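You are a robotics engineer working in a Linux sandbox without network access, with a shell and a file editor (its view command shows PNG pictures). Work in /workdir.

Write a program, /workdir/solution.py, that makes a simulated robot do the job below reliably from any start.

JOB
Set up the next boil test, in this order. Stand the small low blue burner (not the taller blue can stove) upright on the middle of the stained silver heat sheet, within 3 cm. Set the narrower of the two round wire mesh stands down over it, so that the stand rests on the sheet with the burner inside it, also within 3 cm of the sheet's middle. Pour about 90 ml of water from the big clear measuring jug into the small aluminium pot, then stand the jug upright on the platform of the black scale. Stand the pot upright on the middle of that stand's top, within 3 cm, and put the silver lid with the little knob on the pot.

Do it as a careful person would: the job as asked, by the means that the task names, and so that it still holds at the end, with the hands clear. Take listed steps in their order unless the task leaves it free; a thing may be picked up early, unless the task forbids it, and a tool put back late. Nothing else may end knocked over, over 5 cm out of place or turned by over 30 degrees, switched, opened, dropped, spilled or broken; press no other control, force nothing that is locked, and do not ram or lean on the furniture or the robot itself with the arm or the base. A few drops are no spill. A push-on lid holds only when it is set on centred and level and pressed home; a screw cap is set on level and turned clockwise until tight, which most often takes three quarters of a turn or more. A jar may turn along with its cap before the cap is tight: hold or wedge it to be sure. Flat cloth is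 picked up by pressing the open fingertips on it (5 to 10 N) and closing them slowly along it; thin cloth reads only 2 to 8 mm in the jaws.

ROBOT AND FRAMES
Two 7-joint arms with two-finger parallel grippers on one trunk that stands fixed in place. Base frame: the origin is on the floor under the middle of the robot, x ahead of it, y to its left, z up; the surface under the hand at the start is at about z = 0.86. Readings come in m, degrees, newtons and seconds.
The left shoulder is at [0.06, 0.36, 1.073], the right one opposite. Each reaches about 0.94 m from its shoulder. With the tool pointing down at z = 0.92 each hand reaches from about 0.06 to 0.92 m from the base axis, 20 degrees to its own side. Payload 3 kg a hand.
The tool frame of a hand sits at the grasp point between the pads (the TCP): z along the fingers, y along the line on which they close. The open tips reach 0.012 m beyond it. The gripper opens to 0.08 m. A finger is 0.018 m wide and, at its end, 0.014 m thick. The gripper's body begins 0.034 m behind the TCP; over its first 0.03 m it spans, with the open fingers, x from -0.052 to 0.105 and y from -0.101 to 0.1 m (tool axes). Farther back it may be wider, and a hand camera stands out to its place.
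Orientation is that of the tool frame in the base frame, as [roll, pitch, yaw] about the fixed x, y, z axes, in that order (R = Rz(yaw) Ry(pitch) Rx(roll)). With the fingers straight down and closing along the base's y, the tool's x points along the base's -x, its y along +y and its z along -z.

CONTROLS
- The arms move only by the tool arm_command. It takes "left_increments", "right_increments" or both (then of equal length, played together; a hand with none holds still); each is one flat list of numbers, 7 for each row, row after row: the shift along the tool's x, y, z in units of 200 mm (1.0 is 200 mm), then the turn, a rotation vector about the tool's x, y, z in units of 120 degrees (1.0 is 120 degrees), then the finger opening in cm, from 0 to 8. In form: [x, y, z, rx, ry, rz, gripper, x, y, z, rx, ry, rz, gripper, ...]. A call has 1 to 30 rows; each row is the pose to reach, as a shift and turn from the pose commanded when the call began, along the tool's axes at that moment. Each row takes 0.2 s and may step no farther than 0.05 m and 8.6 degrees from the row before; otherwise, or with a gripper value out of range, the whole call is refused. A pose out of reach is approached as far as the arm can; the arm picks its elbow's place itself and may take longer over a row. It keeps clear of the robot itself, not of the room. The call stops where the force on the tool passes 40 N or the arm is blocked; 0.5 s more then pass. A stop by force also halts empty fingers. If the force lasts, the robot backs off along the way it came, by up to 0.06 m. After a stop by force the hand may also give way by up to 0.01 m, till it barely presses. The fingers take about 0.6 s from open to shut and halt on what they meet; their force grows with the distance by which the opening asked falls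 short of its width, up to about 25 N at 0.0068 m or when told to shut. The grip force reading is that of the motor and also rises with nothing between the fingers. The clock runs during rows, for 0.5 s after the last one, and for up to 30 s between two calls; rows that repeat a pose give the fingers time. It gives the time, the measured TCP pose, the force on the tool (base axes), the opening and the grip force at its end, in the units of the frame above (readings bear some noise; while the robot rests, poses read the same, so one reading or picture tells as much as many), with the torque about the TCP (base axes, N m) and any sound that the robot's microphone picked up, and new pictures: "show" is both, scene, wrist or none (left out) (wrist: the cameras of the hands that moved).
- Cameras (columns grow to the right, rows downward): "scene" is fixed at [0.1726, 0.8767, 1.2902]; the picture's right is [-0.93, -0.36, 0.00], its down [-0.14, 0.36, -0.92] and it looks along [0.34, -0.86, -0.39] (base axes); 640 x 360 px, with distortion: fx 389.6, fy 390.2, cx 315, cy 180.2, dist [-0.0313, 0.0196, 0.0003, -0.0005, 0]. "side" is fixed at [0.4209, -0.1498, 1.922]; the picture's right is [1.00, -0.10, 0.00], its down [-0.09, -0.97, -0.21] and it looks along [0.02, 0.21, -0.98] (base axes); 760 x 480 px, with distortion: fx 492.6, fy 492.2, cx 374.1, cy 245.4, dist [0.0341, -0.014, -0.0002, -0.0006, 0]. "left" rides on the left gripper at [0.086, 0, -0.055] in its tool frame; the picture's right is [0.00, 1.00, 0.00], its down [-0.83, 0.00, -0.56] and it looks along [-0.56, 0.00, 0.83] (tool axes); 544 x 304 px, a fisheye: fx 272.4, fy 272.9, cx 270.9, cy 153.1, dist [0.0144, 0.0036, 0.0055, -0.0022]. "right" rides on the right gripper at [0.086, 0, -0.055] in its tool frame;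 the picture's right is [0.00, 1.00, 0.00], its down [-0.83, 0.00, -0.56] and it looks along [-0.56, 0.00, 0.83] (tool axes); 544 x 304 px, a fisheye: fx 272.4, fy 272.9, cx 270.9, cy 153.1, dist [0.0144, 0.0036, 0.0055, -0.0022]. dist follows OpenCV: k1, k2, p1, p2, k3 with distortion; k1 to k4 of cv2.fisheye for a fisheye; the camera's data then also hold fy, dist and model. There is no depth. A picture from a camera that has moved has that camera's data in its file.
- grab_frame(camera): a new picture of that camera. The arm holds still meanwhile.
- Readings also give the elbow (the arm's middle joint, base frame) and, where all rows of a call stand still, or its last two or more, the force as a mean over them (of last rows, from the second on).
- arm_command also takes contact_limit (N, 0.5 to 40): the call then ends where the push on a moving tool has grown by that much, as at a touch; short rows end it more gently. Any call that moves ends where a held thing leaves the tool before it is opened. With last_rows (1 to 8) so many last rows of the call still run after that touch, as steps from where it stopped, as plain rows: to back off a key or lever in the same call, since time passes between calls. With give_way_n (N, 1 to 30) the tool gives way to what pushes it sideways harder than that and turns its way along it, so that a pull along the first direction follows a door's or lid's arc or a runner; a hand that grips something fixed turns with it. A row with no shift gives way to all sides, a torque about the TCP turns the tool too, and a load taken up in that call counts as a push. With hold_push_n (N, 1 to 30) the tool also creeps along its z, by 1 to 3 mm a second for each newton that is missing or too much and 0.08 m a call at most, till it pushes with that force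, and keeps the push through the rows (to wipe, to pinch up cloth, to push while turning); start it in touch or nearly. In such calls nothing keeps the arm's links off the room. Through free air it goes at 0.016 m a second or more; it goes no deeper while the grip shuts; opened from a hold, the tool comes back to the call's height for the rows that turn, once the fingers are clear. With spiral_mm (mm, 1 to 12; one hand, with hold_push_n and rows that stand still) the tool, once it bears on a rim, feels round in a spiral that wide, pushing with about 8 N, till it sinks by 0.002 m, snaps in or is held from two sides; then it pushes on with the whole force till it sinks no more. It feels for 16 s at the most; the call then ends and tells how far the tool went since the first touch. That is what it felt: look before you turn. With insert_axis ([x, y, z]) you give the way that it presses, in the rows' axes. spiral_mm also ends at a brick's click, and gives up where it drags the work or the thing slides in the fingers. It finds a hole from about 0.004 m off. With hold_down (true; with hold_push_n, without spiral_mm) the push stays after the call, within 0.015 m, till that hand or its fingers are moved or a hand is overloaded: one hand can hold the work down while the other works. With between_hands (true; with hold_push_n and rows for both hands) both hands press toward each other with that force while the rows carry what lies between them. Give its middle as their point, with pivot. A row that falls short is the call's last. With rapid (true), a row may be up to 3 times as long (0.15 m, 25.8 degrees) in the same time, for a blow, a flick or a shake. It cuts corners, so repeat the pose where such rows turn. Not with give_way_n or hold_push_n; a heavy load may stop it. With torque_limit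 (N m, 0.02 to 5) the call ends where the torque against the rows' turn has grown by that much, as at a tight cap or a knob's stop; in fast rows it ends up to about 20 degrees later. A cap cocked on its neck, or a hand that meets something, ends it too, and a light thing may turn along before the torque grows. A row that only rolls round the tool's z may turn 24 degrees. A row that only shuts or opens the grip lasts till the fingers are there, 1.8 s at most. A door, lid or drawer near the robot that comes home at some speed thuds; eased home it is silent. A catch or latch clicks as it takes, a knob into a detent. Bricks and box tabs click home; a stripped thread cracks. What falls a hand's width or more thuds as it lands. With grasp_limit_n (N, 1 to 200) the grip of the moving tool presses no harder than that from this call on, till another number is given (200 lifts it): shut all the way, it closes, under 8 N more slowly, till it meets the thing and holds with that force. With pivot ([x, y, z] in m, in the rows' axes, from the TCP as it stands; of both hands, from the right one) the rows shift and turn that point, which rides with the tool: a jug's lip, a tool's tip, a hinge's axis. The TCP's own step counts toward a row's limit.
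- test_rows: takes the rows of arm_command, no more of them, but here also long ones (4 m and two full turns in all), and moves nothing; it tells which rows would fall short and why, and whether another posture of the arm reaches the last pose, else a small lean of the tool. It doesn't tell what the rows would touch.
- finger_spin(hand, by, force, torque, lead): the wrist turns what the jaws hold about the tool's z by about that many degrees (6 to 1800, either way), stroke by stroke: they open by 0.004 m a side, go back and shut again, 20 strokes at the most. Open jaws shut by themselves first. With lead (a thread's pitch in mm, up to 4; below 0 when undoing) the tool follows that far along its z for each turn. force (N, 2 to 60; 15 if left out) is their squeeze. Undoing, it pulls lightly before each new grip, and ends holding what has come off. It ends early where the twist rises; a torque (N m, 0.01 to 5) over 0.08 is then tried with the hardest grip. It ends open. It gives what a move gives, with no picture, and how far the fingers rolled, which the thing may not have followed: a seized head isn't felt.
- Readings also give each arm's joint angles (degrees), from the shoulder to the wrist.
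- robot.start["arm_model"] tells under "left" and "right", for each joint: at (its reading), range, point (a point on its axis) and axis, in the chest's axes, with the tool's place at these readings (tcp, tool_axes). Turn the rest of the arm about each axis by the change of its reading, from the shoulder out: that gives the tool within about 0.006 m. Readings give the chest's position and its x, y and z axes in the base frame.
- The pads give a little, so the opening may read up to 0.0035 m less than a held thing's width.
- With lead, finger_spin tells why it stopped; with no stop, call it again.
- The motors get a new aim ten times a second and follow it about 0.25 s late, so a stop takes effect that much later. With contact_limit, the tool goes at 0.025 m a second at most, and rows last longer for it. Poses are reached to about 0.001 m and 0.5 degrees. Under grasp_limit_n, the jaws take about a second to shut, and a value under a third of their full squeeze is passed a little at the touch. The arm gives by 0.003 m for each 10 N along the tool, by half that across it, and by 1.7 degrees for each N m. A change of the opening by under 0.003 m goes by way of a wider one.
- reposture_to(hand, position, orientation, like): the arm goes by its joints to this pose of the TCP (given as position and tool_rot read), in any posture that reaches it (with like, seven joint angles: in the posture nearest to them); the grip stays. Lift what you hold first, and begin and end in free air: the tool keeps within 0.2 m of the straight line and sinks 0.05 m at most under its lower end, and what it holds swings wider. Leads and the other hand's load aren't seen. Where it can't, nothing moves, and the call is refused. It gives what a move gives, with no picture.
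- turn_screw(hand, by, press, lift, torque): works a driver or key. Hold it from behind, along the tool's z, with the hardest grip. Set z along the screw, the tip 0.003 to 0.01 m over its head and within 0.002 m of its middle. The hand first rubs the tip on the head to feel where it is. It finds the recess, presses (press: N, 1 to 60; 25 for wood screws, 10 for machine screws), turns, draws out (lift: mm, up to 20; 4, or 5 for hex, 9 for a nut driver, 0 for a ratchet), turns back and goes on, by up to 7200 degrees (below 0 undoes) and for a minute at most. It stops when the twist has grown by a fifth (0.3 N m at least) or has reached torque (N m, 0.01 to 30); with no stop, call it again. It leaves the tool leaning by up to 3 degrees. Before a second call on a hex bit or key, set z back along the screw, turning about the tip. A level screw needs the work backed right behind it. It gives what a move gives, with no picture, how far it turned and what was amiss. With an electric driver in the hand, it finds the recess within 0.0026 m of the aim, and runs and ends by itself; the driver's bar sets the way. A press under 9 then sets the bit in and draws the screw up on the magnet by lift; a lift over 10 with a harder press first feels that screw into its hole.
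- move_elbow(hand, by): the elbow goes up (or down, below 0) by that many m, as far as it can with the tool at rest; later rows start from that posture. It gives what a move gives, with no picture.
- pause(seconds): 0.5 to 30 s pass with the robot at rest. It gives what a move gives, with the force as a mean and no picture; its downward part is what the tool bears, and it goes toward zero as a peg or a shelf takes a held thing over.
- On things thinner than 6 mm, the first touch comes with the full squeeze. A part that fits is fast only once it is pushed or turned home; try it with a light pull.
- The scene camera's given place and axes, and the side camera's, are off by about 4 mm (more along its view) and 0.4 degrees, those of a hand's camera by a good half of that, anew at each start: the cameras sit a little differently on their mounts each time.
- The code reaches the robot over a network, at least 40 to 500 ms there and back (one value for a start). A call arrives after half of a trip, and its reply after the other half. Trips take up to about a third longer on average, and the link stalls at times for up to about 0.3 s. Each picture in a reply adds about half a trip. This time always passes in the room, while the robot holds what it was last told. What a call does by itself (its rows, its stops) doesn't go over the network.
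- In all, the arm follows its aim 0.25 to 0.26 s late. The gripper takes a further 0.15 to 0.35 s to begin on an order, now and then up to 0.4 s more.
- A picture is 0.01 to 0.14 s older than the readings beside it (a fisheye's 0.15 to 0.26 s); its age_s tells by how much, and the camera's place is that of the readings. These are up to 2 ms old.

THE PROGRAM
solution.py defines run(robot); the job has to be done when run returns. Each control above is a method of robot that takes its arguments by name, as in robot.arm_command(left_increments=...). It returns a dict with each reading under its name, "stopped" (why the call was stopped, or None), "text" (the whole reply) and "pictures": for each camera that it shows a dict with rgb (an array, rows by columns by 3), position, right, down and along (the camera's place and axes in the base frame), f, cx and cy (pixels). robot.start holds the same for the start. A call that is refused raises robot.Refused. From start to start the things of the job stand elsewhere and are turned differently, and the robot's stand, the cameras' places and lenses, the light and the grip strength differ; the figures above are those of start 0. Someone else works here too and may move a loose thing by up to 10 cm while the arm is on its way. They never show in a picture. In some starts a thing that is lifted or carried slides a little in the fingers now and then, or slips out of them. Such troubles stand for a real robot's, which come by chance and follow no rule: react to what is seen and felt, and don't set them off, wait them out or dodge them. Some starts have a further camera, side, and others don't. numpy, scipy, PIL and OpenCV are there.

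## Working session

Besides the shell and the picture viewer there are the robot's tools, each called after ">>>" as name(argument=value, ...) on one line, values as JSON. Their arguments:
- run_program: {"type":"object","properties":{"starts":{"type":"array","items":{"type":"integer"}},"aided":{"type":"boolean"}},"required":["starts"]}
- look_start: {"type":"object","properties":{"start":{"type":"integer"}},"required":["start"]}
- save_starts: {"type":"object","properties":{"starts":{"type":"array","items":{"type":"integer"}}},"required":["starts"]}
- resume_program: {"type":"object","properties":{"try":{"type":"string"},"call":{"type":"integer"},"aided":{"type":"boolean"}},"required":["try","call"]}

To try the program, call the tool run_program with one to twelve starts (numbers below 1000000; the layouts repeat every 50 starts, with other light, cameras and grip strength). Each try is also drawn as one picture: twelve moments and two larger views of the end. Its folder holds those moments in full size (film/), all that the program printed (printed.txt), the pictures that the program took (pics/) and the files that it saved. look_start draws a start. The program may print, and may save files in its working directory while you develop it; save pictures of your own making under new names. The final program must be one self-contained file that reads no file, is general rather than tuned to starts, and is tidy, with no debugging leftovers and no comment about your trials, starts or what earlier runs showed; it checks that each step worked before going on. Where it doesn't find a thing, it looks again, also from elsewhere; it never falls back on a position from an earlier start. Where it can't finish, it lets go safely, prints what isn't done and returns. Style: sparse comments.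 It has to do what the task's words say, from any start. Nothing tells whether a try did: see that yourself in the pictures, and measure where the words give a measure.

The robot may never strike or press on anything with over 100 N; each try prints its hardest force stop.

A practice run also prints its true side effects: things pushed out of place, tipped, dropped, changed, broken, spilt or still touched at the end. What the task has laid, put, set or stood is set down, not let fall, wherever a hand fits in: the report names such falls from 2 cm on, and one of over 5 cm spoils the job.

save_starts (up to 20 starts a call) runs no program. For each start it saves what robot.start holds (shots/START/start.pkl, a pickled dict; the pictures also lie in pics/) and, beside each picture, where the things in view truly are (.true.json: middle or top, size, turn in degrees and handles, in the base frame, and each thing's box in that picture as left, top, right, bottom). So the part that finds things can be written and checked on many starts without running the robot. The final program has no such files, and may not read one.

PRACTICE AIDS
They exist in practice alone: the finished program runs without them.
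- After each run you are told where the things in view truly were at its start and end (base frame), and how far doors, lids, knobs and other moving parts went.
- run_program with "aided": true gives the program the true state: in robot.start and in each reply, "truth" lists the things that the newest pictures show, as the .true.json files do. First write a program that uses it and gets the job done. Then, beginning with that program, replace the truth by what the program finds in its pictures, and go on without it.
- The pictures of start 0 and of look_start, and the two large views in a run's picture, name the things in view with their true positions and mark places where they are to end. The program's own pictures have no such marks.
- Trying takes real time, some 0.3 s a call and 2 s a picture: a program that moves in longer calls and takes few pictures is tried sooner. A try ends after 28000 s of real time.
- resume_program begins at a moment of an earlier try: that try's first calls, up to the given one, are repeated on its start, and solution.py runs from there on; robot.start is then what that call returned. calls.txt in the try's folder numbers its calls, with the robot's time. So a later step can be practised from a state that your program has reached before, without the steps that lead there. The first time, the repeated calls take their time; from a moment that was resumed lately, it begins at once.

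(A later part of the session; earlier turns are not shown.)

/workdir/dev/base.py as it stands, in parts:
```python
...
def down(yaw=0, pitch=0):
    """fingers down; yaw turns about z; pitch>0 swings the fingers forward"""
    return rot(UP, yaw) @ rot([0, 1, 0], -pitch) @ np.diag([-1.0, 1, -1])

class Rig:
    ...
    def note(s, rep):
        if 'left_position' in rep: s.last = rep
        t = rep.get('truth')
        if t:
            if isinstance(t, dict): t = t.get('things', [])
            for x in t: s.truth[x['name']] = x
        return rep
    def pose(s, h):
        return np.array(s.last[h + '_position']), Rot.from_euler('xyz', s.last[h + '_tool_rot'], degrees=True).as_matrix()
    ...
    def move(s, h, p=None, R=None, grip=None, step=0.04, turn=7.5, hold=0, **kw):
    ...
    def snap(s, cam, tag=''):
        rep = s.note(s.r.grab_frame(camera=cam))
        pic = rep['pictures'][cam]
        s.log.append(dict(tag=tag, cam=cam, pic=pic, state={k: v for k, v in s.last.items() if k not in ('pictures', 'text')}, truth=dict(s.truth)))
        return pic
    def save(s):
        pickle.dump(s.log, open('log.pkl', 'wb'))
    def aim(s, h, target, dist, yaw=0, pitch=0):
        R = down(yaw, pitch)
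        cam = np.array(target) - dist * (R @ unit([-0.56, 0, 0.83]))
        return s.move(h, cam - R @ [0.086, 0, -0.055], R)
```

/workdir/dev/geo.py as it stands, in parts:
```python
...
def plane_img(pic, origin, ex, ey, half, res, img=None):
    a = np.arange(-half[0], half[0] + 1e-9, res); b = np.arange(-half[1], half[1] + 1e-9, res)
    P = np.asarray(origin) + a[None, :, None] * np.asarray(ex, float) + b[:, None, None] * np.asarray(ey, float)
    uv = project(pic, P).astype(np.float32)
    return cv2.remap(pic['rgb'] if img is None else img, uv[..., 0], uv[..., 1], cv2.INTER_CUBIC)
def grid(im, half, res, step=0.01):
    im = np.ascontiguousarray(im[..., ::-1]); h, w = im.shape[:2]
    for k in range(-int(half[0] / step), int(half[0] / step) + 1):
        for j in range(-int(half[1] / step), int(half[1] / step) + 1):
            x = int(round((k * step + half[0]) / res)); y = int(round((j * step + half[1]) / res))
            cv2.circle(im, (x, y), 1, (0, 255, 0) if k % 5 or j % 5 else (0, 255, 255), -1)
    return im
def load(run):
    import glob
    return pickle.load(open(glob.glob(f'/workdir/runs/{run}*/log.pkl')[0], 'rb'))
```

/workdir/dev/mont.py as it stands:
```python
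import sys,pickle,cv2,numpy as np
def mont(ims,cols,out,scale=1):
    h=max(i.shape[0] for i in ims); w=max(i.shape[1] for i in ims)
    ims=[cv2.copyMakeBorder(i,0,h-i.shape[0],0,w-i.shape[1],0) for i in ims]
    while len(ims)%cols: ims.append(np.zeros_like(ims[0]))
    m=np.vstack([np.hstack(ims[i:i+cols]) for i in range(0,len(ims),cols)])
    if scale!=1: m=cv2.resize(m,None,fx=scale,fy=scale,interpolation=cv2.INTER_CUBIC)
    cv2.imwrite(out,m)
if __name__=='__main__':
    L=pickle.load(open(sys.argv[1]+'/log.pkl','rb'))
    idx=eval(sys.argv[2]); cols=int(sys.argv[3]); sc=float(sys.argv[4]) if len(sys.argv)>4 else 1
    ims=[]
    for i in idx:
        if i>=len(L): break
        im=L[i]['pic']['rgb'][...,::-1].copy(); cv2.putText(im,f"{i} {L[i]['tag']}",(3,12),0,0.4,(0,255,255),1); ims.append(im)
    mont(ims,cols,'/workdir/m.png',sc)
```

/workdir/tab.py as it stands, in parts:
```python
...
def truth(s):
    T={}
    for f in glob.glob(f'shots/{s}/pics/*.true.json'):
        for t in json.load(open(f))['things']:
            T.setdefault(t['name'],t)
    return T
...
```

```bash
cd /workdir; python3 - <<'E'
import sys; sys.path.insert(0,'dev')
from geo import *
L=load('006'); print([(i,l['cam'],l['tag']) for i,l in enumerate(L)])
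E
python3 dev/mont.py runs/006_start0 "[1,3,6,7,9,13,17,19,20]" 3 1
```

```text
[(0, 'side', 'above'), (1, 'right', 'above'), (2, 'side', 'closed'), (3, 'right', 'closed'), (4, 'side', 'lifted'), (5, 'side', '30s'), (6, 'right', 'lifted'), (7, 'scene', 'lifted'), (8, 'side', 'moved'), (9, 'right', 'moved'), (10, 'side', 'tilt 10'), (11, 'right', 'tilt'), (12, 'side', 'tilt 20'), (13, 'right', 'tilt'), (14, 'side', 'tilt 30'), (15, 'right', 'tilt'), (16, 'side', 'tilt 40'), (17, 'right', 'tilt'), (18, 'side', 'tilt 50'), (19, 'right', 'tilt'), (20, 'scene', '')]
```

View /workdir/m.png

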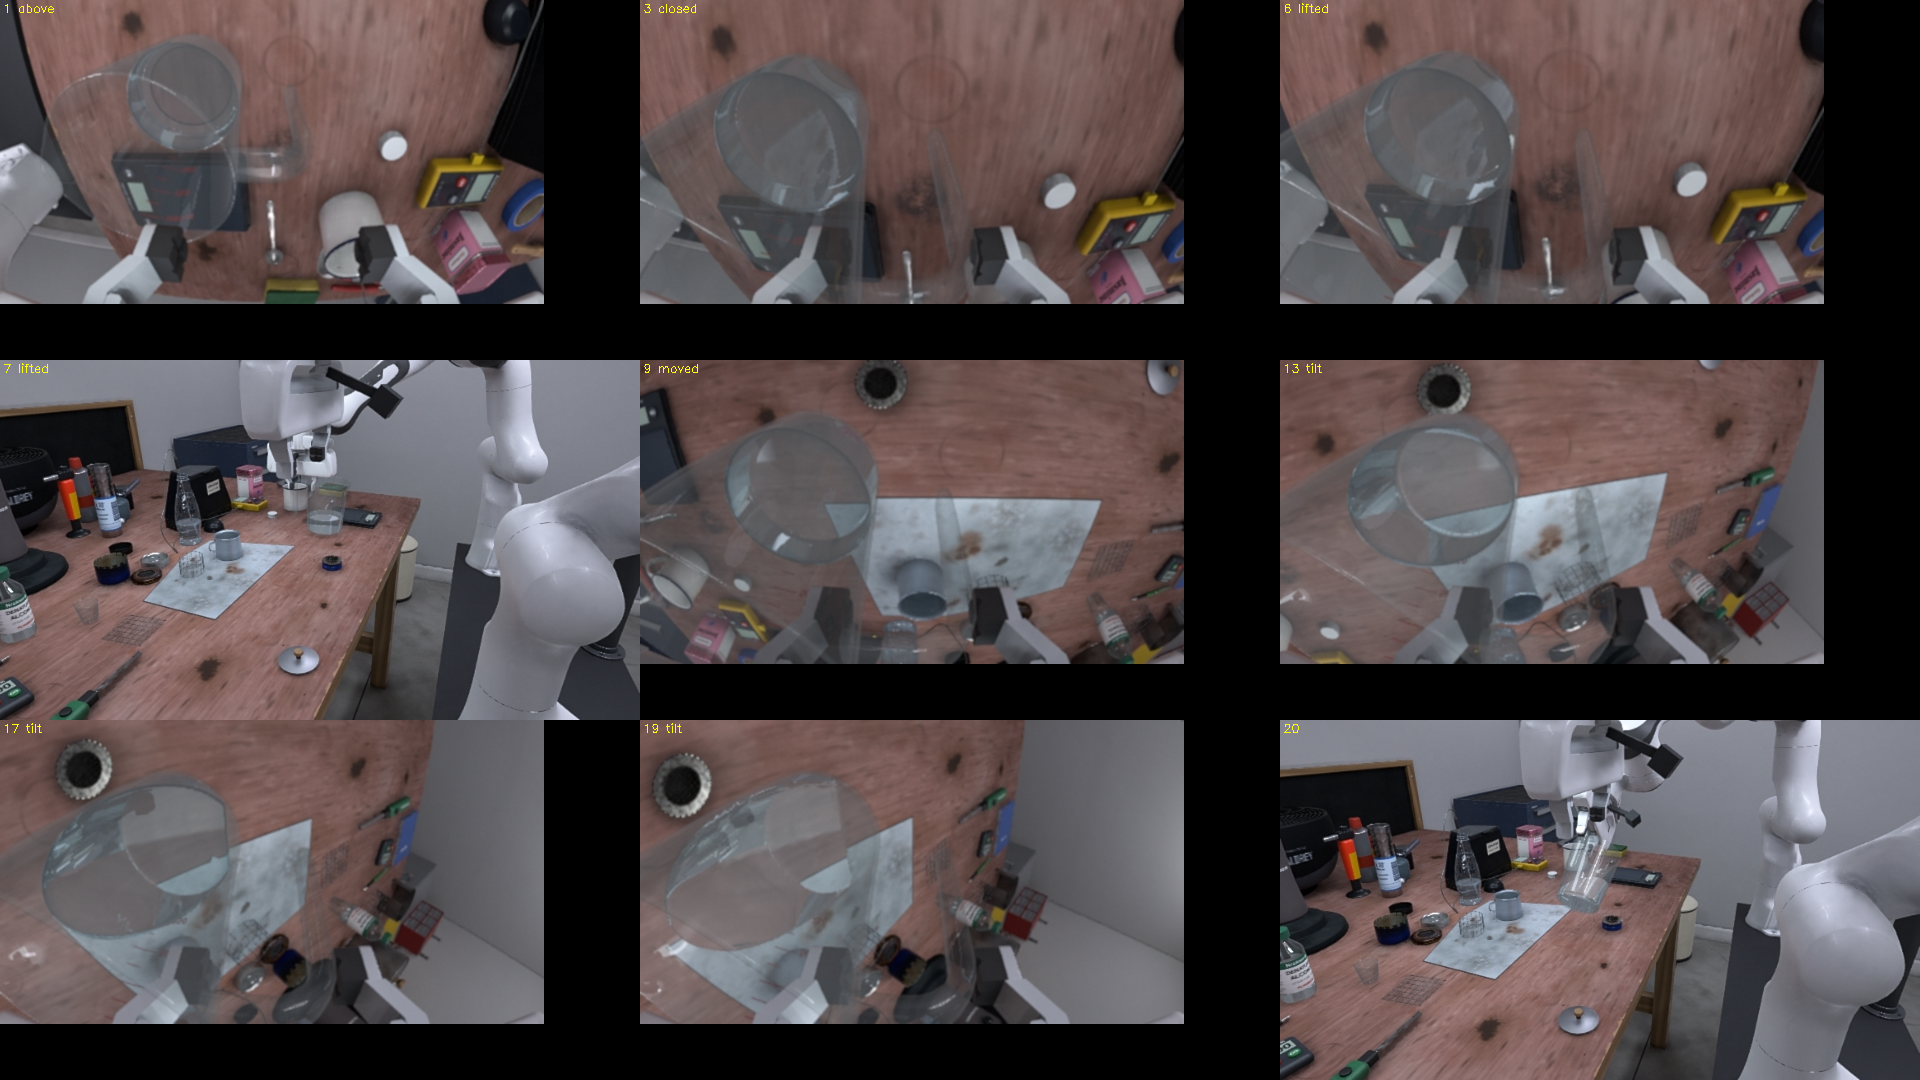

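View /workdir/runs/006_start0/film.png

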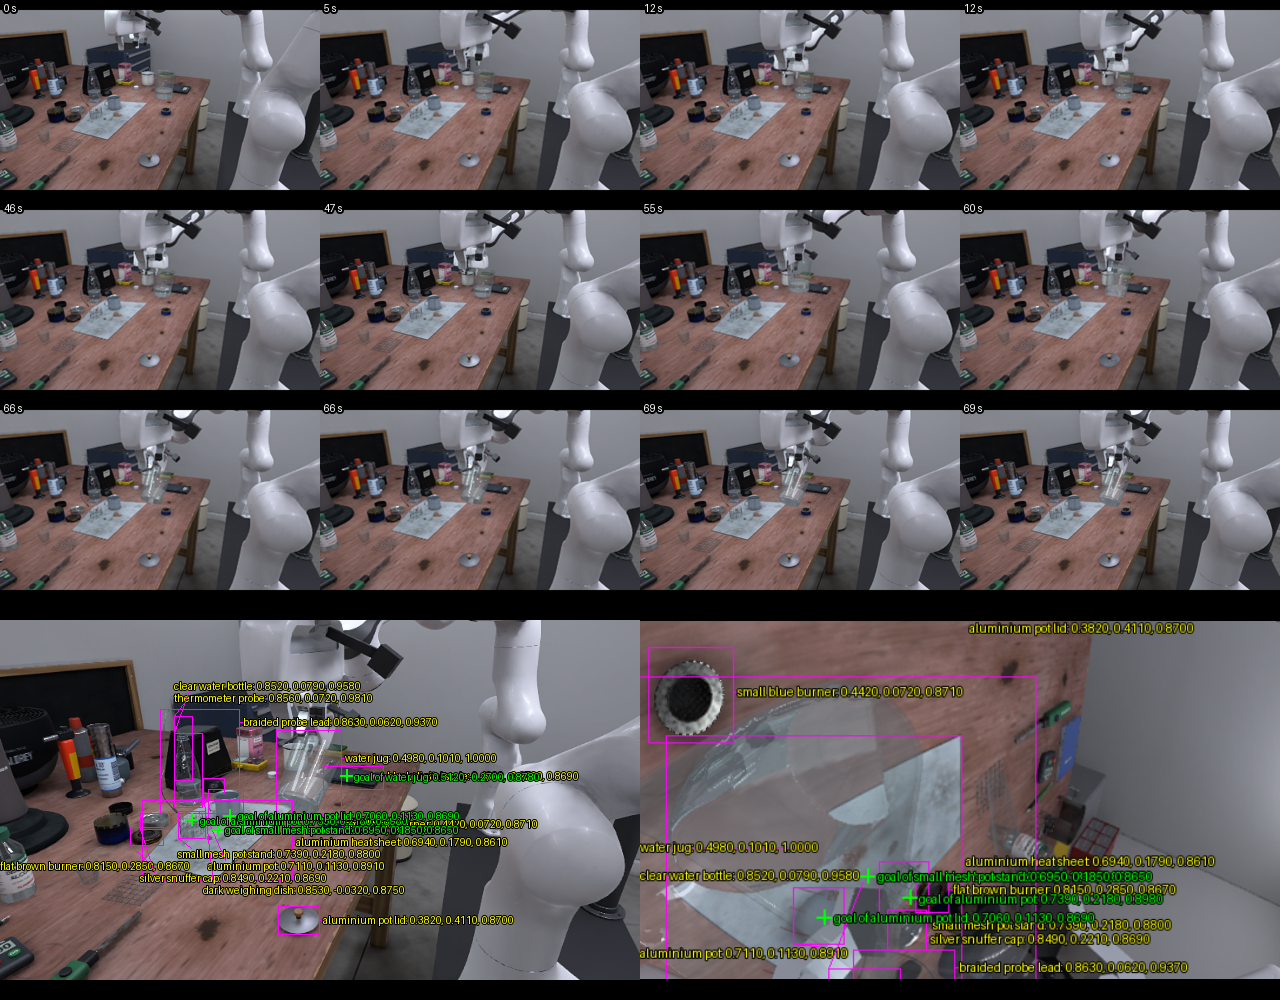

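```bash
cd /workdir/dev && cat > e5.py <<'E'
def run(robot):
    g = Rig(robot)
    g.move('left', [0.5, 0.2, 1.12], down(0))
    for yaw, op in ((0, 8), (90, 8), (90, 3), (-90, 0)):
        g.move('left', [0.5, 0.2, 1.12], down(yaw), grip=op, hold=3)
        g.aim('right', [0.5, 0.2, 1.16], 0.33, 90, 56)
        g.snap('right', str(yaw))
    g.save()
E
cat base.py e5.py > ../solution.py
```

```text
(no output)
```

>>> run_program(starts=[0], aided=true)

```text
start 0: the program ran to its end; ended at 22 s after 13 calls; force stops 0; side effects: none; picture: runs/007_start0/film.png
truly, at the start (base frame, m): small blue burner middle [0.442, 0.072, 0.871], turned -154.0 degrees; aluminium heat sheet middle [0.694, 0.179, 0.861], turned -90.0 degrees; small mesh pot stand middle [0.739, 0.218, 0.88], turned -62.0 degrees; water jug middle [0.54, -0.127, 0.932], turned 0.0 degrees; aluminium pot middle [0.711, 0.113, 0.891], turned -90.0 degrees; scale platform top [0.512, -0.27, 0.878], turned -90.0 degrees; small mesh pot stand top top [0.739, 0.218, 0.898], turned -90.0 degrees; aluminium pot lid middle [0.382, 0.411, 0.87], turned 106.0 degrees; thermometer probe middle [0.856, 0.072, 0.981], turned -90.0 degrees; white bottle cap middle [0.74, -0.195, 0.867], turned -90.0 degrees; kit bin lid middle [0.938, -0.075, 1.023], turned to -0.0 degrees (shut 0.0, open 110.0); enamel mug middle [0.7, -0.32, 0.9], turned -120.0 degrees; braided probe lead middle [0.863, 0.062, 0.937]; clear water bottle middle [0.852, 0.079, 0.958], turned -90.0 degrees; dark weighing dish middle [0.853, -0.032, 0.875], turned -90.0 degrees; thermometer power button middle [0.847, -0.235, 0.888], slid to -0.0 (shut 0.0, open 0.002)
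truly, at the end (base frame, m): small blue burner middle [0.442, 0.072, 0.871], turned -154.0 degrees; aluminium heat sheet middle [0.694, 0.179, 0.861], turned -90.0 degrees; small mesh pot stand middle [0.739, 0.218, 0.88], turned -62.0 degrees; water jug middle [0.54, -0.127, 0.932], turned 0.0 degrees; aluminium pot middle [0.711, 0.113, 0.891], turned -90.0 degrees; scale platform top [0.512, -0.27, 0.878], turned -90.0 degrees; small mesh pot stand top top [0.739, 0.218, 0.898], turned -90.0 degrees; aluminium pot lid middle [0.382, 0.411, 0.87], turned 106.0 degrees; scale power button middle [0.432, -0.227, 0.876], slid to -0.0 (shut 0.0, open 0.002); thermometer probe middle [0.856, 0.072, 0.981], turned -90.0 degrees; square mesh trivet middle [0.695, 0.445, 0.861], turned -82.0 degrees; black digital scale middle [0.49, -0.27, 0.869], turned -90.0 degrees; flat brown burner middle [0.815, 0.285, 0.867], turned -30.0 degrees; clear water bottle middle [0.852, 0.079, 0.958], turned -90.0 degrees; braided probe lead middle [0.863, 0.062, 0.937]; silver snuffer cap middle [0.849, 0.221, 0.869], turned -90.0 degrees
truly, parts that move: kit bin lid turns from 0 (shut) to 110 (open) degrees: -0 at the start, -0 to -0 on the way, -0 at the end; thermometer power button slides from 0 (shut) to 2 (open) mm: -0 at the start, -0 to -0 on the way, -0 at the end; scale power button slides from 0 (shut) to 2 (open) mm: -0 at the start, -0 to -0 on the way, -0 at the end
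```

>>> look_start(start=2)

```text
time: 0.0
left_position: [0.5291, 0.4101, 1.2354]
left_tool_rot: [180.0, 0.0, -180.0]
left_wrist_force: [-0.7, -0.2, -1.1]
left_moment: [-0.01, 0.03, 0.03]
left_opening: 0.0802
left_finger_force: 0.0
left_joint angles: [-3.7, -15.8, -2.0, 111.6, -0.6, 84.2, -5.7]
left_elbow: [0.0541, 0.3606, 1.4003]
right_position: [0.6334, -0.1767, 1.181]
right_tool_rot: [180.0, 0.0, -180.0]
right_wrist_force: [-0.3, 0.6, 0.2]
right_moment: [0.03, -0.02, 0.02]
right_opening: 0.0798
right_finger_force: 0.2
right_joint angles: [13.2, 7.3, 4.8, 93.1, -0.6, 79.6, 18.2]
right_elbow: [0.1768, -0.3243, 1.3748]
chest position: [-0.0, -0.0001, 1.073]
chest axes: [[1.0, -0.0002, 0.0], [0.0002, 1.0, 0.0], [0.0, 0.0, 1.0]]
pictures: runs/008_start2/pics/000_scene.png, runs/008_start2/pics/000_right.png, runs/008_start2/pics/000_left.png, runs/008_start2/pics/000_side.png
```

```bash
cd /workdir/dev; python3 - <<'E'
from geo import *
from mont import mont
L=load('007'); ims=[]
for l in L:
    half=(0.13,0.08); res=0.0003
    p=np.array(l['state']['left_position'])
    ims.append(grid(plane_img(l['pic'],p+[0,0,0.05],[1,0,0],[0,0,-1],half,res),half,res))
mont(ims,2,'/workdir/m.png')
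E
```

```text
(no output)
```

View /workdir/m.png

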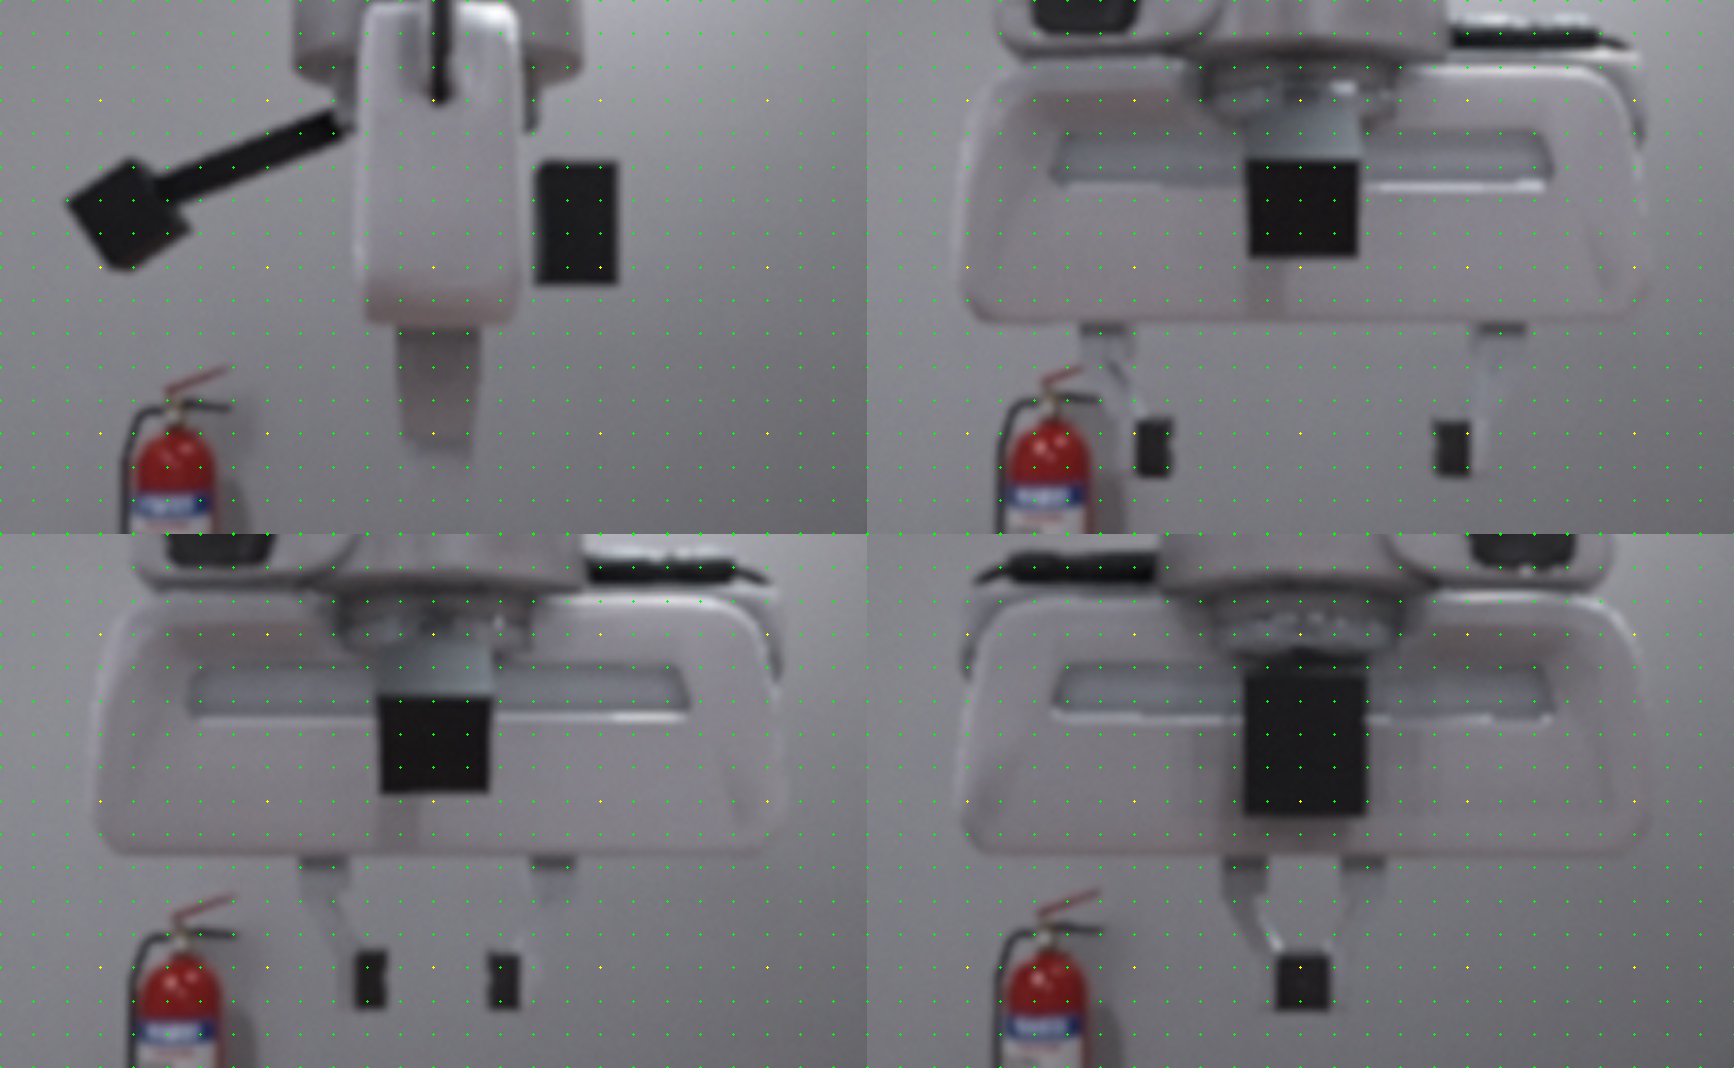

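View /workdir/runs/008_start2/pics/000_side.png

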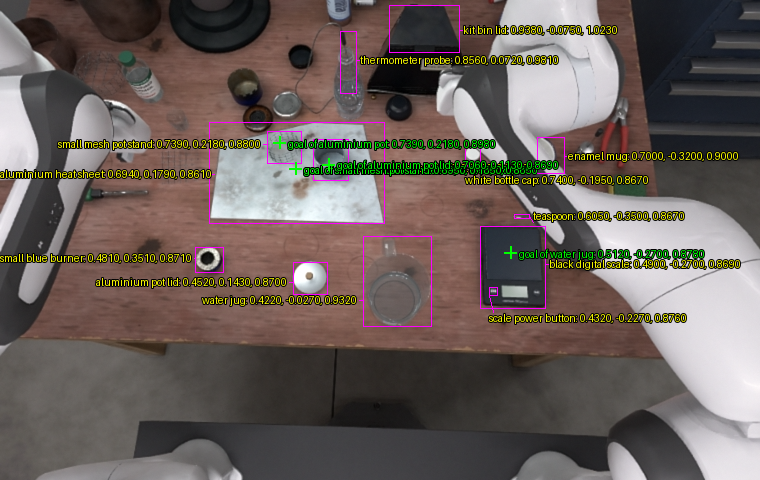

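```bash
cd /workdir/dev && cat > e6.py <<'E'
def T(g, n):
    g.snap('side', n)
    t = g.truth[n]
    print('  ', n, t['centre'], 'tilt', t.get('tilt'), 'yaw', t['yaw'], t['foot_top_z'], {k: v for k, v in t.items() if k not in ('centre', 'tilt', 'yaw', 'handles', 'name', 'box', 'size', 'foot_top_z')})
    return np.array(t['centre'])
def st(g, tag, h='left'):
    print(tag, 't', g.last['time'], 'tcp', g.last[h + '_position'], g.last[h + '_tool_rot'], 'open', g.last[h + '_opening'], g.last[h + '_finger_force'], 'F', g.last.get(h + '_mean force'), g.last[h + '_joint angles'])
def carry(g, n, src, zs, yaw0, dst, zd, yaw1, op, rel, lift=0.07, force=200):
    h = 'left'
    g.move(h, [src[0], src[1], 1.03], down(yaw0), grip=op); g.snap(h, n + ' high')
    g.move(h, [src[0], src[1], zs + 0.055], down(yaw0), hold=1); g.snap(h, n + ' above')
    g.move(h, [src[0], src[1], zs], down(yaw0), step=0.01, contact_limit=4); st(g, n + ' down')
    g.move(h, grip=0, hold=6, grasp_limit_n=force); st(g, n + ' shut'); g.snap(h, n + ' shut')
    g.move(h, [src[0], src[1], zs + lift], step=0.015)
    g.note(g.r.pause(seconds=10)); st(g, n + ' up'); g.snap(h, n + ' up'); T(g, n)
    g.move(h, [dst[0], dst[1], zs + lift], down(yaw1), step=0.025, turn=5); g.snap(h, n + ' over')
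    g.move(h, [dst[0], dst[1], zd + 0.03], down(yaw1), step=0.01, hold=2); g.snap(h, n + ' over2'); T(g, n)
    g.move(h, [dst[0], dst[1], zd - 0.004], down(yaw1), step=0.004, contact_limit=2); st(g, n + ' set'); T(g, n)
    g.move(h, grip=rel, hold=4); g.snap(h, n + ' open')
    g.move(h, g.pose(h)[0] + [0, 0, 0.06], step=0.015); g.snap(h, n + ' after'); T(g, n)
    g.move(h, g.pose(h)[0] * [1, 1, 0] + [0, 0, 1.05])
def run(robot):
    g = Rig(robot)
    g.move('right', [0.42, -0.4, 1.18])
    pot = T(g, 'aluminium pot') - [0.005, 0, 0]
    P = np.array([0.625, 0.06])
    carry(g, 'aluminium pot', pot, 0.905, 50, P, 0.905, 50, 8, 8, 0.03, 12)
    C = np.array([0.684, 0.179])
    carry(g, 'small blue burner', T(g, 'small blue burner'), 0.878, 28, C, 0.88, 28, 7.5, 6, 0.07, 12)
    carry(g, 'small mesh pot stand', T(g, 'small mesh pot stand'), 0.898, -62, C, 0.898, -62, 7, 7, 0.04, 8)
    T(g, 'small blue burner')
    g.move('left', [0.4, 0.35, 1.1], down())
    g.save()
E
cat base.py e6.py > ../solution.py
```

```text
(no output)
```

>>> run_program(starts=[0], aided=true)

```text
start 0: the program ran to its end; ended at 125 s after 78 calls; force stops 0; side effects: none; picture: runs/009_start0/film.png
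truly, at the start (base frame, m): small blue burner middle [0.442, 0.072, 0.871], turned -154.0 degrees; aluminium heat sheet middle [0.694, 0.179, 0.861], turned -90.0 degrees; small mesh pot stand middle [0.739, 0.218, 0.88], turned -62.0 degrees; water jug middle [0.54, -0.127, 0.932], turned 0.0 degrees; aluminium pot middle [0.711, 0.113, 0.891], turned -90.0 degrees; scale platform top [0.512, -0.27, 0.878], turned -90.0 degrees; small mesh pot stand top top [0.739, 0.218, 0.898], turned -90.0 degrees; aluminium pot lid middle [0.382, 0.411, 0.87], turned 106.0 degrees; thermometer probe middle [0.856, 0.072, 0.981], turned -90.0 degrees; white bottle cap middle [0.74, -0.195, 0.867], turned -90.0 degrees; kit bin lid middle [0.938, -0.075, 1.023], turned to -0.0 degrees (shut 0.0, open 110.0); enamel mug middle [0.7, -0.32, 0.9], turned -120.0 degrees; braided probe lead middle [0.863, 0.062, 0.937]; clear water bottle middle [0.852, 0.079, 0.958], turned -90.0 degrees; dark weighing dish middle [0.853, -0.032, 0.875], turned -90.0 degrees; thermometer power button middle [0.847, -0.235, 0.888], slid to -0.0 (shut 0.0, open 0.002)
truly, at the end (base frame, m): small blue burner middle [0.437, 0.082, 0.871], turned -158.0 degrees; aluminium heat sheet middle [0.694, 0.179, 0.861], turned -90.0 degrees; small mesh pot stand middle [0.684, 0.178, 0.88], turned -62.0 degrees; water jug middle [0.54, -0.127, 0.932], turned 0.0 degrees; aluminium pot middle [0.629, 0.058, 0.891], turned -90.0 degrees; scale platform top [0.512, -0.27, 0.878], turned -90.0 degrees; small mesh pot stand top top [0.684, 0.178, 0.898], turned -90.0 degrees; aluminium pot lid middle [0.382, 0.411, 0.87], turned 106.0 degrees; scale tare button middle [0.432, -0.313, 0.876], slid to -0.0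 (shut 0.0, open 0.002); black digital scale middle [0.49, -0.27, 0.869], turned -90.0 degrees; scale power button middle [0.432, -0.227, 0.876], slid to -0.0 (shut 0.0, open 0.002); teaspoon middle [0.605, -0.35, 0.867], turned -87.0 degrees; square mesh trivet middle [0.695, 0.445, 0.861], turned -82.0 degrees; sponge middle [0.64, -0.515, 0.876]; enamel mug middle [0.7, -0.32, 0.9], turned -120.0 degrees; lighter trigger middle [0.617, 0.64, 0.881], slid to -0.0 (shut 0.0, open 0.003)
truly, parts that move: kit bin lid turns from 0 (shut) to 110 (open) degrees: -0 at the start, -0 to -0 on the way, -0 at the end; thermometer power button slides from 0 (shut) to 2 (open) mm: -0 at the start, -0 to -0 on the way, -0 at the end; scale tare button slides from 0 (shut) to 2 (open) mm: -0 at the start, -0 to -0 on the way, -0 at the end; scale power button slides from 0 (shut) to 2 (open) mm: -0 at the start, -0 to -0 on the way, -0 at the end; lighter trigger slides from 0 (shut) to 3 (open) mm: -0 at the start, -0 to -0 on the way, -0 at the end
0.891] tilt 0 yaw -90.0 [0.861, 0.921] {}
   aluminium pot [0.629, 0.058, 0.891] tilt 0 yaw -90.0 [0.862, 0.92] {}
   small blue burner [0.442, 0.072, 0.871] tilt 0 yaw -154.0 [0.86, 0.882] {}
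small blue burner down t 47.9 tcp [0.4415, 0.0711, 0.8814] [179.9, 0.2, -152.2] open 0.0748 0.2 F None [20.0, 7.8, 16.7, 141.7, -4.7, 31.0, 68.4]
small blue burner shut t 51.5 tcp [0.4415, 0.0712, 0.8815] [179.9, 0.2, -152.2] open 0.0472 11.5 F [0.08, 0.12, 0.09] [20.0, 7.8, 16.7, 141.7, -4.7, 31.0, 68.4]
small blue burner up t 64.4 tcp [0.4419, 0.0726, 0.9475] [179.9, 0.2, -152.2] open 0.0 16.7 F [0.09, -0.03, 0.0] [19.6, -1.3, 17.4, 140.3, 0.3, 40.9, 64.6]
   small blue burner [0.437, 0.082, 0.871] tilt 0 yaw -158.0 [0.86, 0.882] {}
STOP left stopped in row 1 (left hand): the held thing left the tool; the commanded pose is now the measured one
   small blue burner [0.437, 0.082, 0.871] tilt 0 yaw -158.0 [0.86, 0.882] {}
small blue burner set t 76.2 tcp [0.6852, 0.18, 0.8759] [-179.7, -0.3, -151.9] open 0.0 16.7 F None [9.2, 31.7, 7.4, 104.1, -4.9, 44.5, 47.2]
   small blue burner [0.437, 0.082, 0.871] tilt 0 yaw -158.0 [0.86, 0.882] {}
   small blue burner [0.437, 0.082, 0.871] tilt 0 yaw -158.0 [0.86, 0.882] {}
   small mesh pot stand [0.739, 0.218, 0.88] tilt 0 yaw -62.0 [0.862, 0.898] {}
small mesh pot stand down t 91.9 tcp [0.7381, 0.217, 0.8983] [-180.0, 0.1, 117.8] open 0.0702 0.0 F None [-1.4, 37.3, 15.9, 92.2, -12.0, 52.2, -43.4]
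small mesh pot stand shut t 95.3 tcp [0.7381, 0.2168, 0.8988] [-180.0, 0.1, 117.8] open 0.0545 7.4 F [-0.08, 0.0, 0.24] [-1.4, 37.2, 15.9, 92.2, -12.0, 52.2, -43.4]
small mesh pot stand up t 107.7 tcp [0.7384, 0.2168, 0.9378] [-180.0, 0.1, 117.8] open 0.0545 7.1 F [0.02, 0.0, -0.1] [-1.8, 34.2, 16.6, 91.1, -11.0, 56.2, -44.0]
   small mesh pot stand [0.738, 0.217, 0.919] tilt 0 yaw -62.0 [0.9, 0.937] {}
   small mesh pot stand [0.684, 0.18, 0.91] tilt 0 yaw -62.0 [0.891, 0.928] {}
STOP left stopped in row 9 (left hand): the force on the tool changed by as much as was asked; the commanded pose now lies on the row's line, as far along as the tool got
small mesh pot stand set t 115.1 tcp [0.6836, 0.1777, 0.8991] [-179.7, -0.2, 118.3] open 0.0545 6.9 F None [0.7, 30.4, 17.2, 103.6, -11.6, 48.0, -38.2]
   small mesh pot stand [0.683, 0.178, 0.88] tilt 0 yaw -62.0 [0.862, 0.899] {}
   small mesh pot stand [0.684, 0.178, 0.88] tilt 0 yaw -62.0 [0.862, 0.898] {}
   small blue burner [0.437, 0.082, 0.871] tilt 0 yaw -158.0 [0.86, 0.882] {}
```

```bash
cd /workdir; cat runs/009*/printed.txt; tail -3 runs/009*/calls.txt
```

```text
   aluminium pot [0.711, 0.113, 0.891] tilt 0 yaw -90.0 [0.862, 0.92] {}
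aluminium pot down t 10.3 tcp [0.7063, 0.1155, 0.9038] [179.8, 0.0, -130.1] open 0.0803 0.0 F None [12.7, 35.8, 9.5, 92.6, -7.1, 52.4, 74.7]
aluminium pot shut t 13.9 tcp [0.7061, 0.1156, 0.9033] [179.9, -0.1, -130.1] open 0.062 12.6 F [0.07, -0.01, 0.03] [12.7, 35.8, 9.6, 92.7, -7.0, 52.3, 74.7]
aluminium pot up t 26.3 tcp [0.7061, 0.1127, 0.9358] [179.9, -0.1, -130.1] open 0.062 12.7 F [0.1, 0.03, -0.32] [12.8, 33.4, 9.8, 91.6, -6.5, 55.8, 74.6]
   aluminium pot [0.71, 0.111, 0.924] tilt 0 yaw -90.0 [0.894, 0.953] {}
   aluminium pot [0.628, 0.057, 0.923] tilt 0 yaw -90.0 [0.894, 0.953] {}
STOP left stopped in row 9 (left hand): the force on the tool changed by as much as was asked; the commanded pose now lies on the row's line, as far along as the tool got
aluminium pot set t 33.9 tcp [0.6245, 0.0601, 0.9032] [-179.6, 0.1, -130.1] open 0.062 12.5 F None [17.9, 27.4, 10.9, 107.1, -7.1, 45.8, 82.4]
   aluminium pot [0.629, 0.058, 0.891] tilt 0 yaw -90.0 [0.861, 0.921] {}
   aluminium pot [0.629, 0.058, 0.891] tilt 0 yaw -90.0 [0.862, 0.92] {}
   small blue burner [0.442, 0.072, 0.871] tilt 0 yaw -154.0 [0.86, 0.882] {}
small blue burner down t 47.9 tcp [0.4415, 0.0711, 0.8814] [179.9, 0.2, -152.2] open 0.0748 0.2 F None [20.0, 7.8, 16.7, 141.7, -4.7, 31.0, 68.4]
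small blue burner shut t 51.5 tcp [0.4415, 0.0712, 0.8815] [179.9, 0.2, -152.2] open 0.0472 11.5 F [0.08, 0.12, 0.09] [20.0, 7.8, 16.7, 141.7, -4.7, 31.0, 68.4]
small blue burner up t 64.4 tcp [0.4419, 0.0726, 0.9475] [179.9, 0.2, -152.2] open 0.0 16.7 F [0.09, -0.03, 0.0] [19.6, -1.3, 17.4, 140.3, 0.3, 40.9, 64.6]
   small blue burner [0.437, 0.082, 0.871] tilt 0 yaw -158.0 [0.86, 0.882] {}
STOP left stopped in row 1 (left hand): the held thing left the tool; the commanded pose is now the measured one
   small blue burner [0.437, 0.082, 0.871] tilt 0 yaw -158.0 [0.86, 0.882] {}
small blue burner set t 76.2 tcp [0.6852, 0.18, 0.8759] [-179.7, -0.3, -151.9] open 0.0 16.7 F None [9.2, 31.7, 7.4, 104.1, -4.9, 44.5, 47.2]
   small blue burner [0.437, 0.082, 0.871] tilt 0 yaw -158.0 [0.86, 0.882] {}
   small blue burner [0.437, 0.082, 0.871] tilt 0 yaw -158.0 [0.86, 0.882] {}
   small mesh pot stand [0.739, 0.218, 0.88] tilt 0 yaw -62.0 [0.862, 0.898] {}
small mesh pot stand down t 91.9 tcp [0.7381, 0.217, 0.8983] [-180.0, 0.1, 117.8] open 0.0702 0.0 F None [-1.4, 37.3, 15.9, 92.2, -12.0, 52.2, -43.4]
small mesh pot stand shut t 95.3 tcp [0.7381, 0.2168, 0.8988] [-180.0, 0.1, 117.8] open 0.0545 7.4 F [-0.08, 0.0, 0.24] [-1.4, 37.2, 15.9, 92.2, -12.0, 52.2, -43.4]
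small mesh pot stand up t 107.7 tcp [0.7384, 0.2168, 0.9378] [-180.0, 0.1, 117.8] open 0.0545 7.1 F [0.02, 0.0, -0.1] [-1.8, 34.2, 16.6, 91.1, -11.0, 56.2, -44.0]
   small mesh pot stand [0.738, 0.217, 0.919] tilt 0 yaw -62.0 [0.9, 0.937] {}
   small mesh pot stand [0.684, 0.18, 0.91] tilt 0 yaw -62.0 [0.891, 0.928] {}
STOP left stopped in row 9 (left hand): the force on the tool changed by as much as was asked; the commanded pose now lies on the row's line, as far along as the tool got
small mesh pot stand set t 115.1 tcp [0.6836, 0.1777, 0.8991] [-179.7, -0.2, 118.3] open 0.0545 6.9 F None [0.7, 30.4, 17.2, 103.6, -11.6, 48.0, -38.2]
   small mesh pot stand [0.683, 0.178, 0.88] tilt 0 yaw -62.0 [0.862, 0.899] {}
   small mesh pot stand [0.684, 0.178, 0.88] tilt 0 yaw -62.0 [0.862, 0.898] {}
   small blue burner [0.437, 0.082, 0.871] tilt 0 yaw -158.0 [0.86, 0.882] {}
76 121.9 s arm_command
77 122.1 s grab_frame
78 124.8 s arm_command
```

```bash
cd /workdir; python3 - <<'E'
import sys; sys.path.insert(0,'dev')
from geo import *
L=load('009'); print([i for i,l in enumerate(L) if l['cam']=='left'])
for i,l in enumerate(L): 
    if l['cam']=='left': print(i,l['tag'],l['state']['left_position'],l['pic']['position'])
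E
python3 dev/mont.py runs/009_start0 "[2,3,7,11,15,16,17,27,28,29,33,37]" 3 1.15
```

```text
[1, 2, 3, 4, 6, 7, 10, 11, 14, 15, 16, 17, 19, 20, 23, 24, 27, 28, 29, 30, 32, 33, 36, 37]
1 aluminium pot high [0.7037, 0.1114, 1.0313] [0.6488 0.045  1.0849]
2 aluminium pot above [0.7078, 0.1121, 0.9596] [0.6523 0.0466 1.0142]
3 aluminium pot shut [0.7061, 0.1156, 0.9033] [0.6509 0.05   0.958 ]
4 aluminium pot up [0.7061, 0.1127, 0.9358] [0.6509 0.0471 0.9907]
6 aluminium pot over [0.6265, 0.0605, 0.9341] [ 0.5702 -0.0056  0.9883]
7 aluminium pot over2 [0.6239, 0.0585, 0.9356] [ 0.5691 -0.0072  0.9906]
10 aluminium pot open [0.6245, 0.0601, 0.9032] [ 0.5689 -0.0055  0.9579]
11 aluminium pot after [0.6265, 0.0619, 0.9625] [ 0.5709 -0.0034  1.0173]
14 small blue burner high [0.4434, 0.0759, 1.0289] [0.3682 0.0357 1.0843]
15 small blue burner above [0.4404, 0.0688, 0.9324] [0.365  0.028  0.9873]
16 small blue burner shut [0.4415, 0.0712, 0.8815] [0.3654 0.031  0.9362]
17 small blue burner up [0.4419, 0.0726, 0.9475] [0.3659 0.0326 1.0022]
19 small blue burner over [0.4427, 0.0731, 0.9473] [0.3662 0.0327 1.0022]
20 small blue burner over2 [0.6819, 0.179, 0.9108] [0.6059 0.1385 0.9654]
23 small blue burner open [0.6852, 0.1799, 0.876] [0.6098 0.14   0.9311]
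24 small blue burner after [0.6859, 0.1785, 0.9354] [0.6105 0.1384 0.9904]
27 small mesh pot stand high [0.7371, 0.2193, 1.0346] [0.6968 0.2946 1.0894]
28 small mesh pot stand above [0.7399, 0.2186, 0.9518] [0.6992 0.2938 1.0064]
29 small mesh pot stand shut [0.7381, 0.2168, 0.8988] [0.698  0.2927 0.9534]
30 small mesh pot stand up [0.7384, 0.2168, 0.9378] [0.6984 0.2927 0.9926]
32 small mesh pot stand over [0.6842, 0.1802, 0.9385] [0.6442 0.256  0.9931]
33 small mesh pot stand over2 [0.6844, 0.1796, 0.9283] [0.6437 0.2549 0.983 ]
36 small mesh pot stand open [0.6837, 0.1777, 0.8991] [0.6434 0.2528 0.9541]
37 small mesh pot stand after [0.6835, 0.178, 0.9585] [0.6432 0.2532 1.0138]
```

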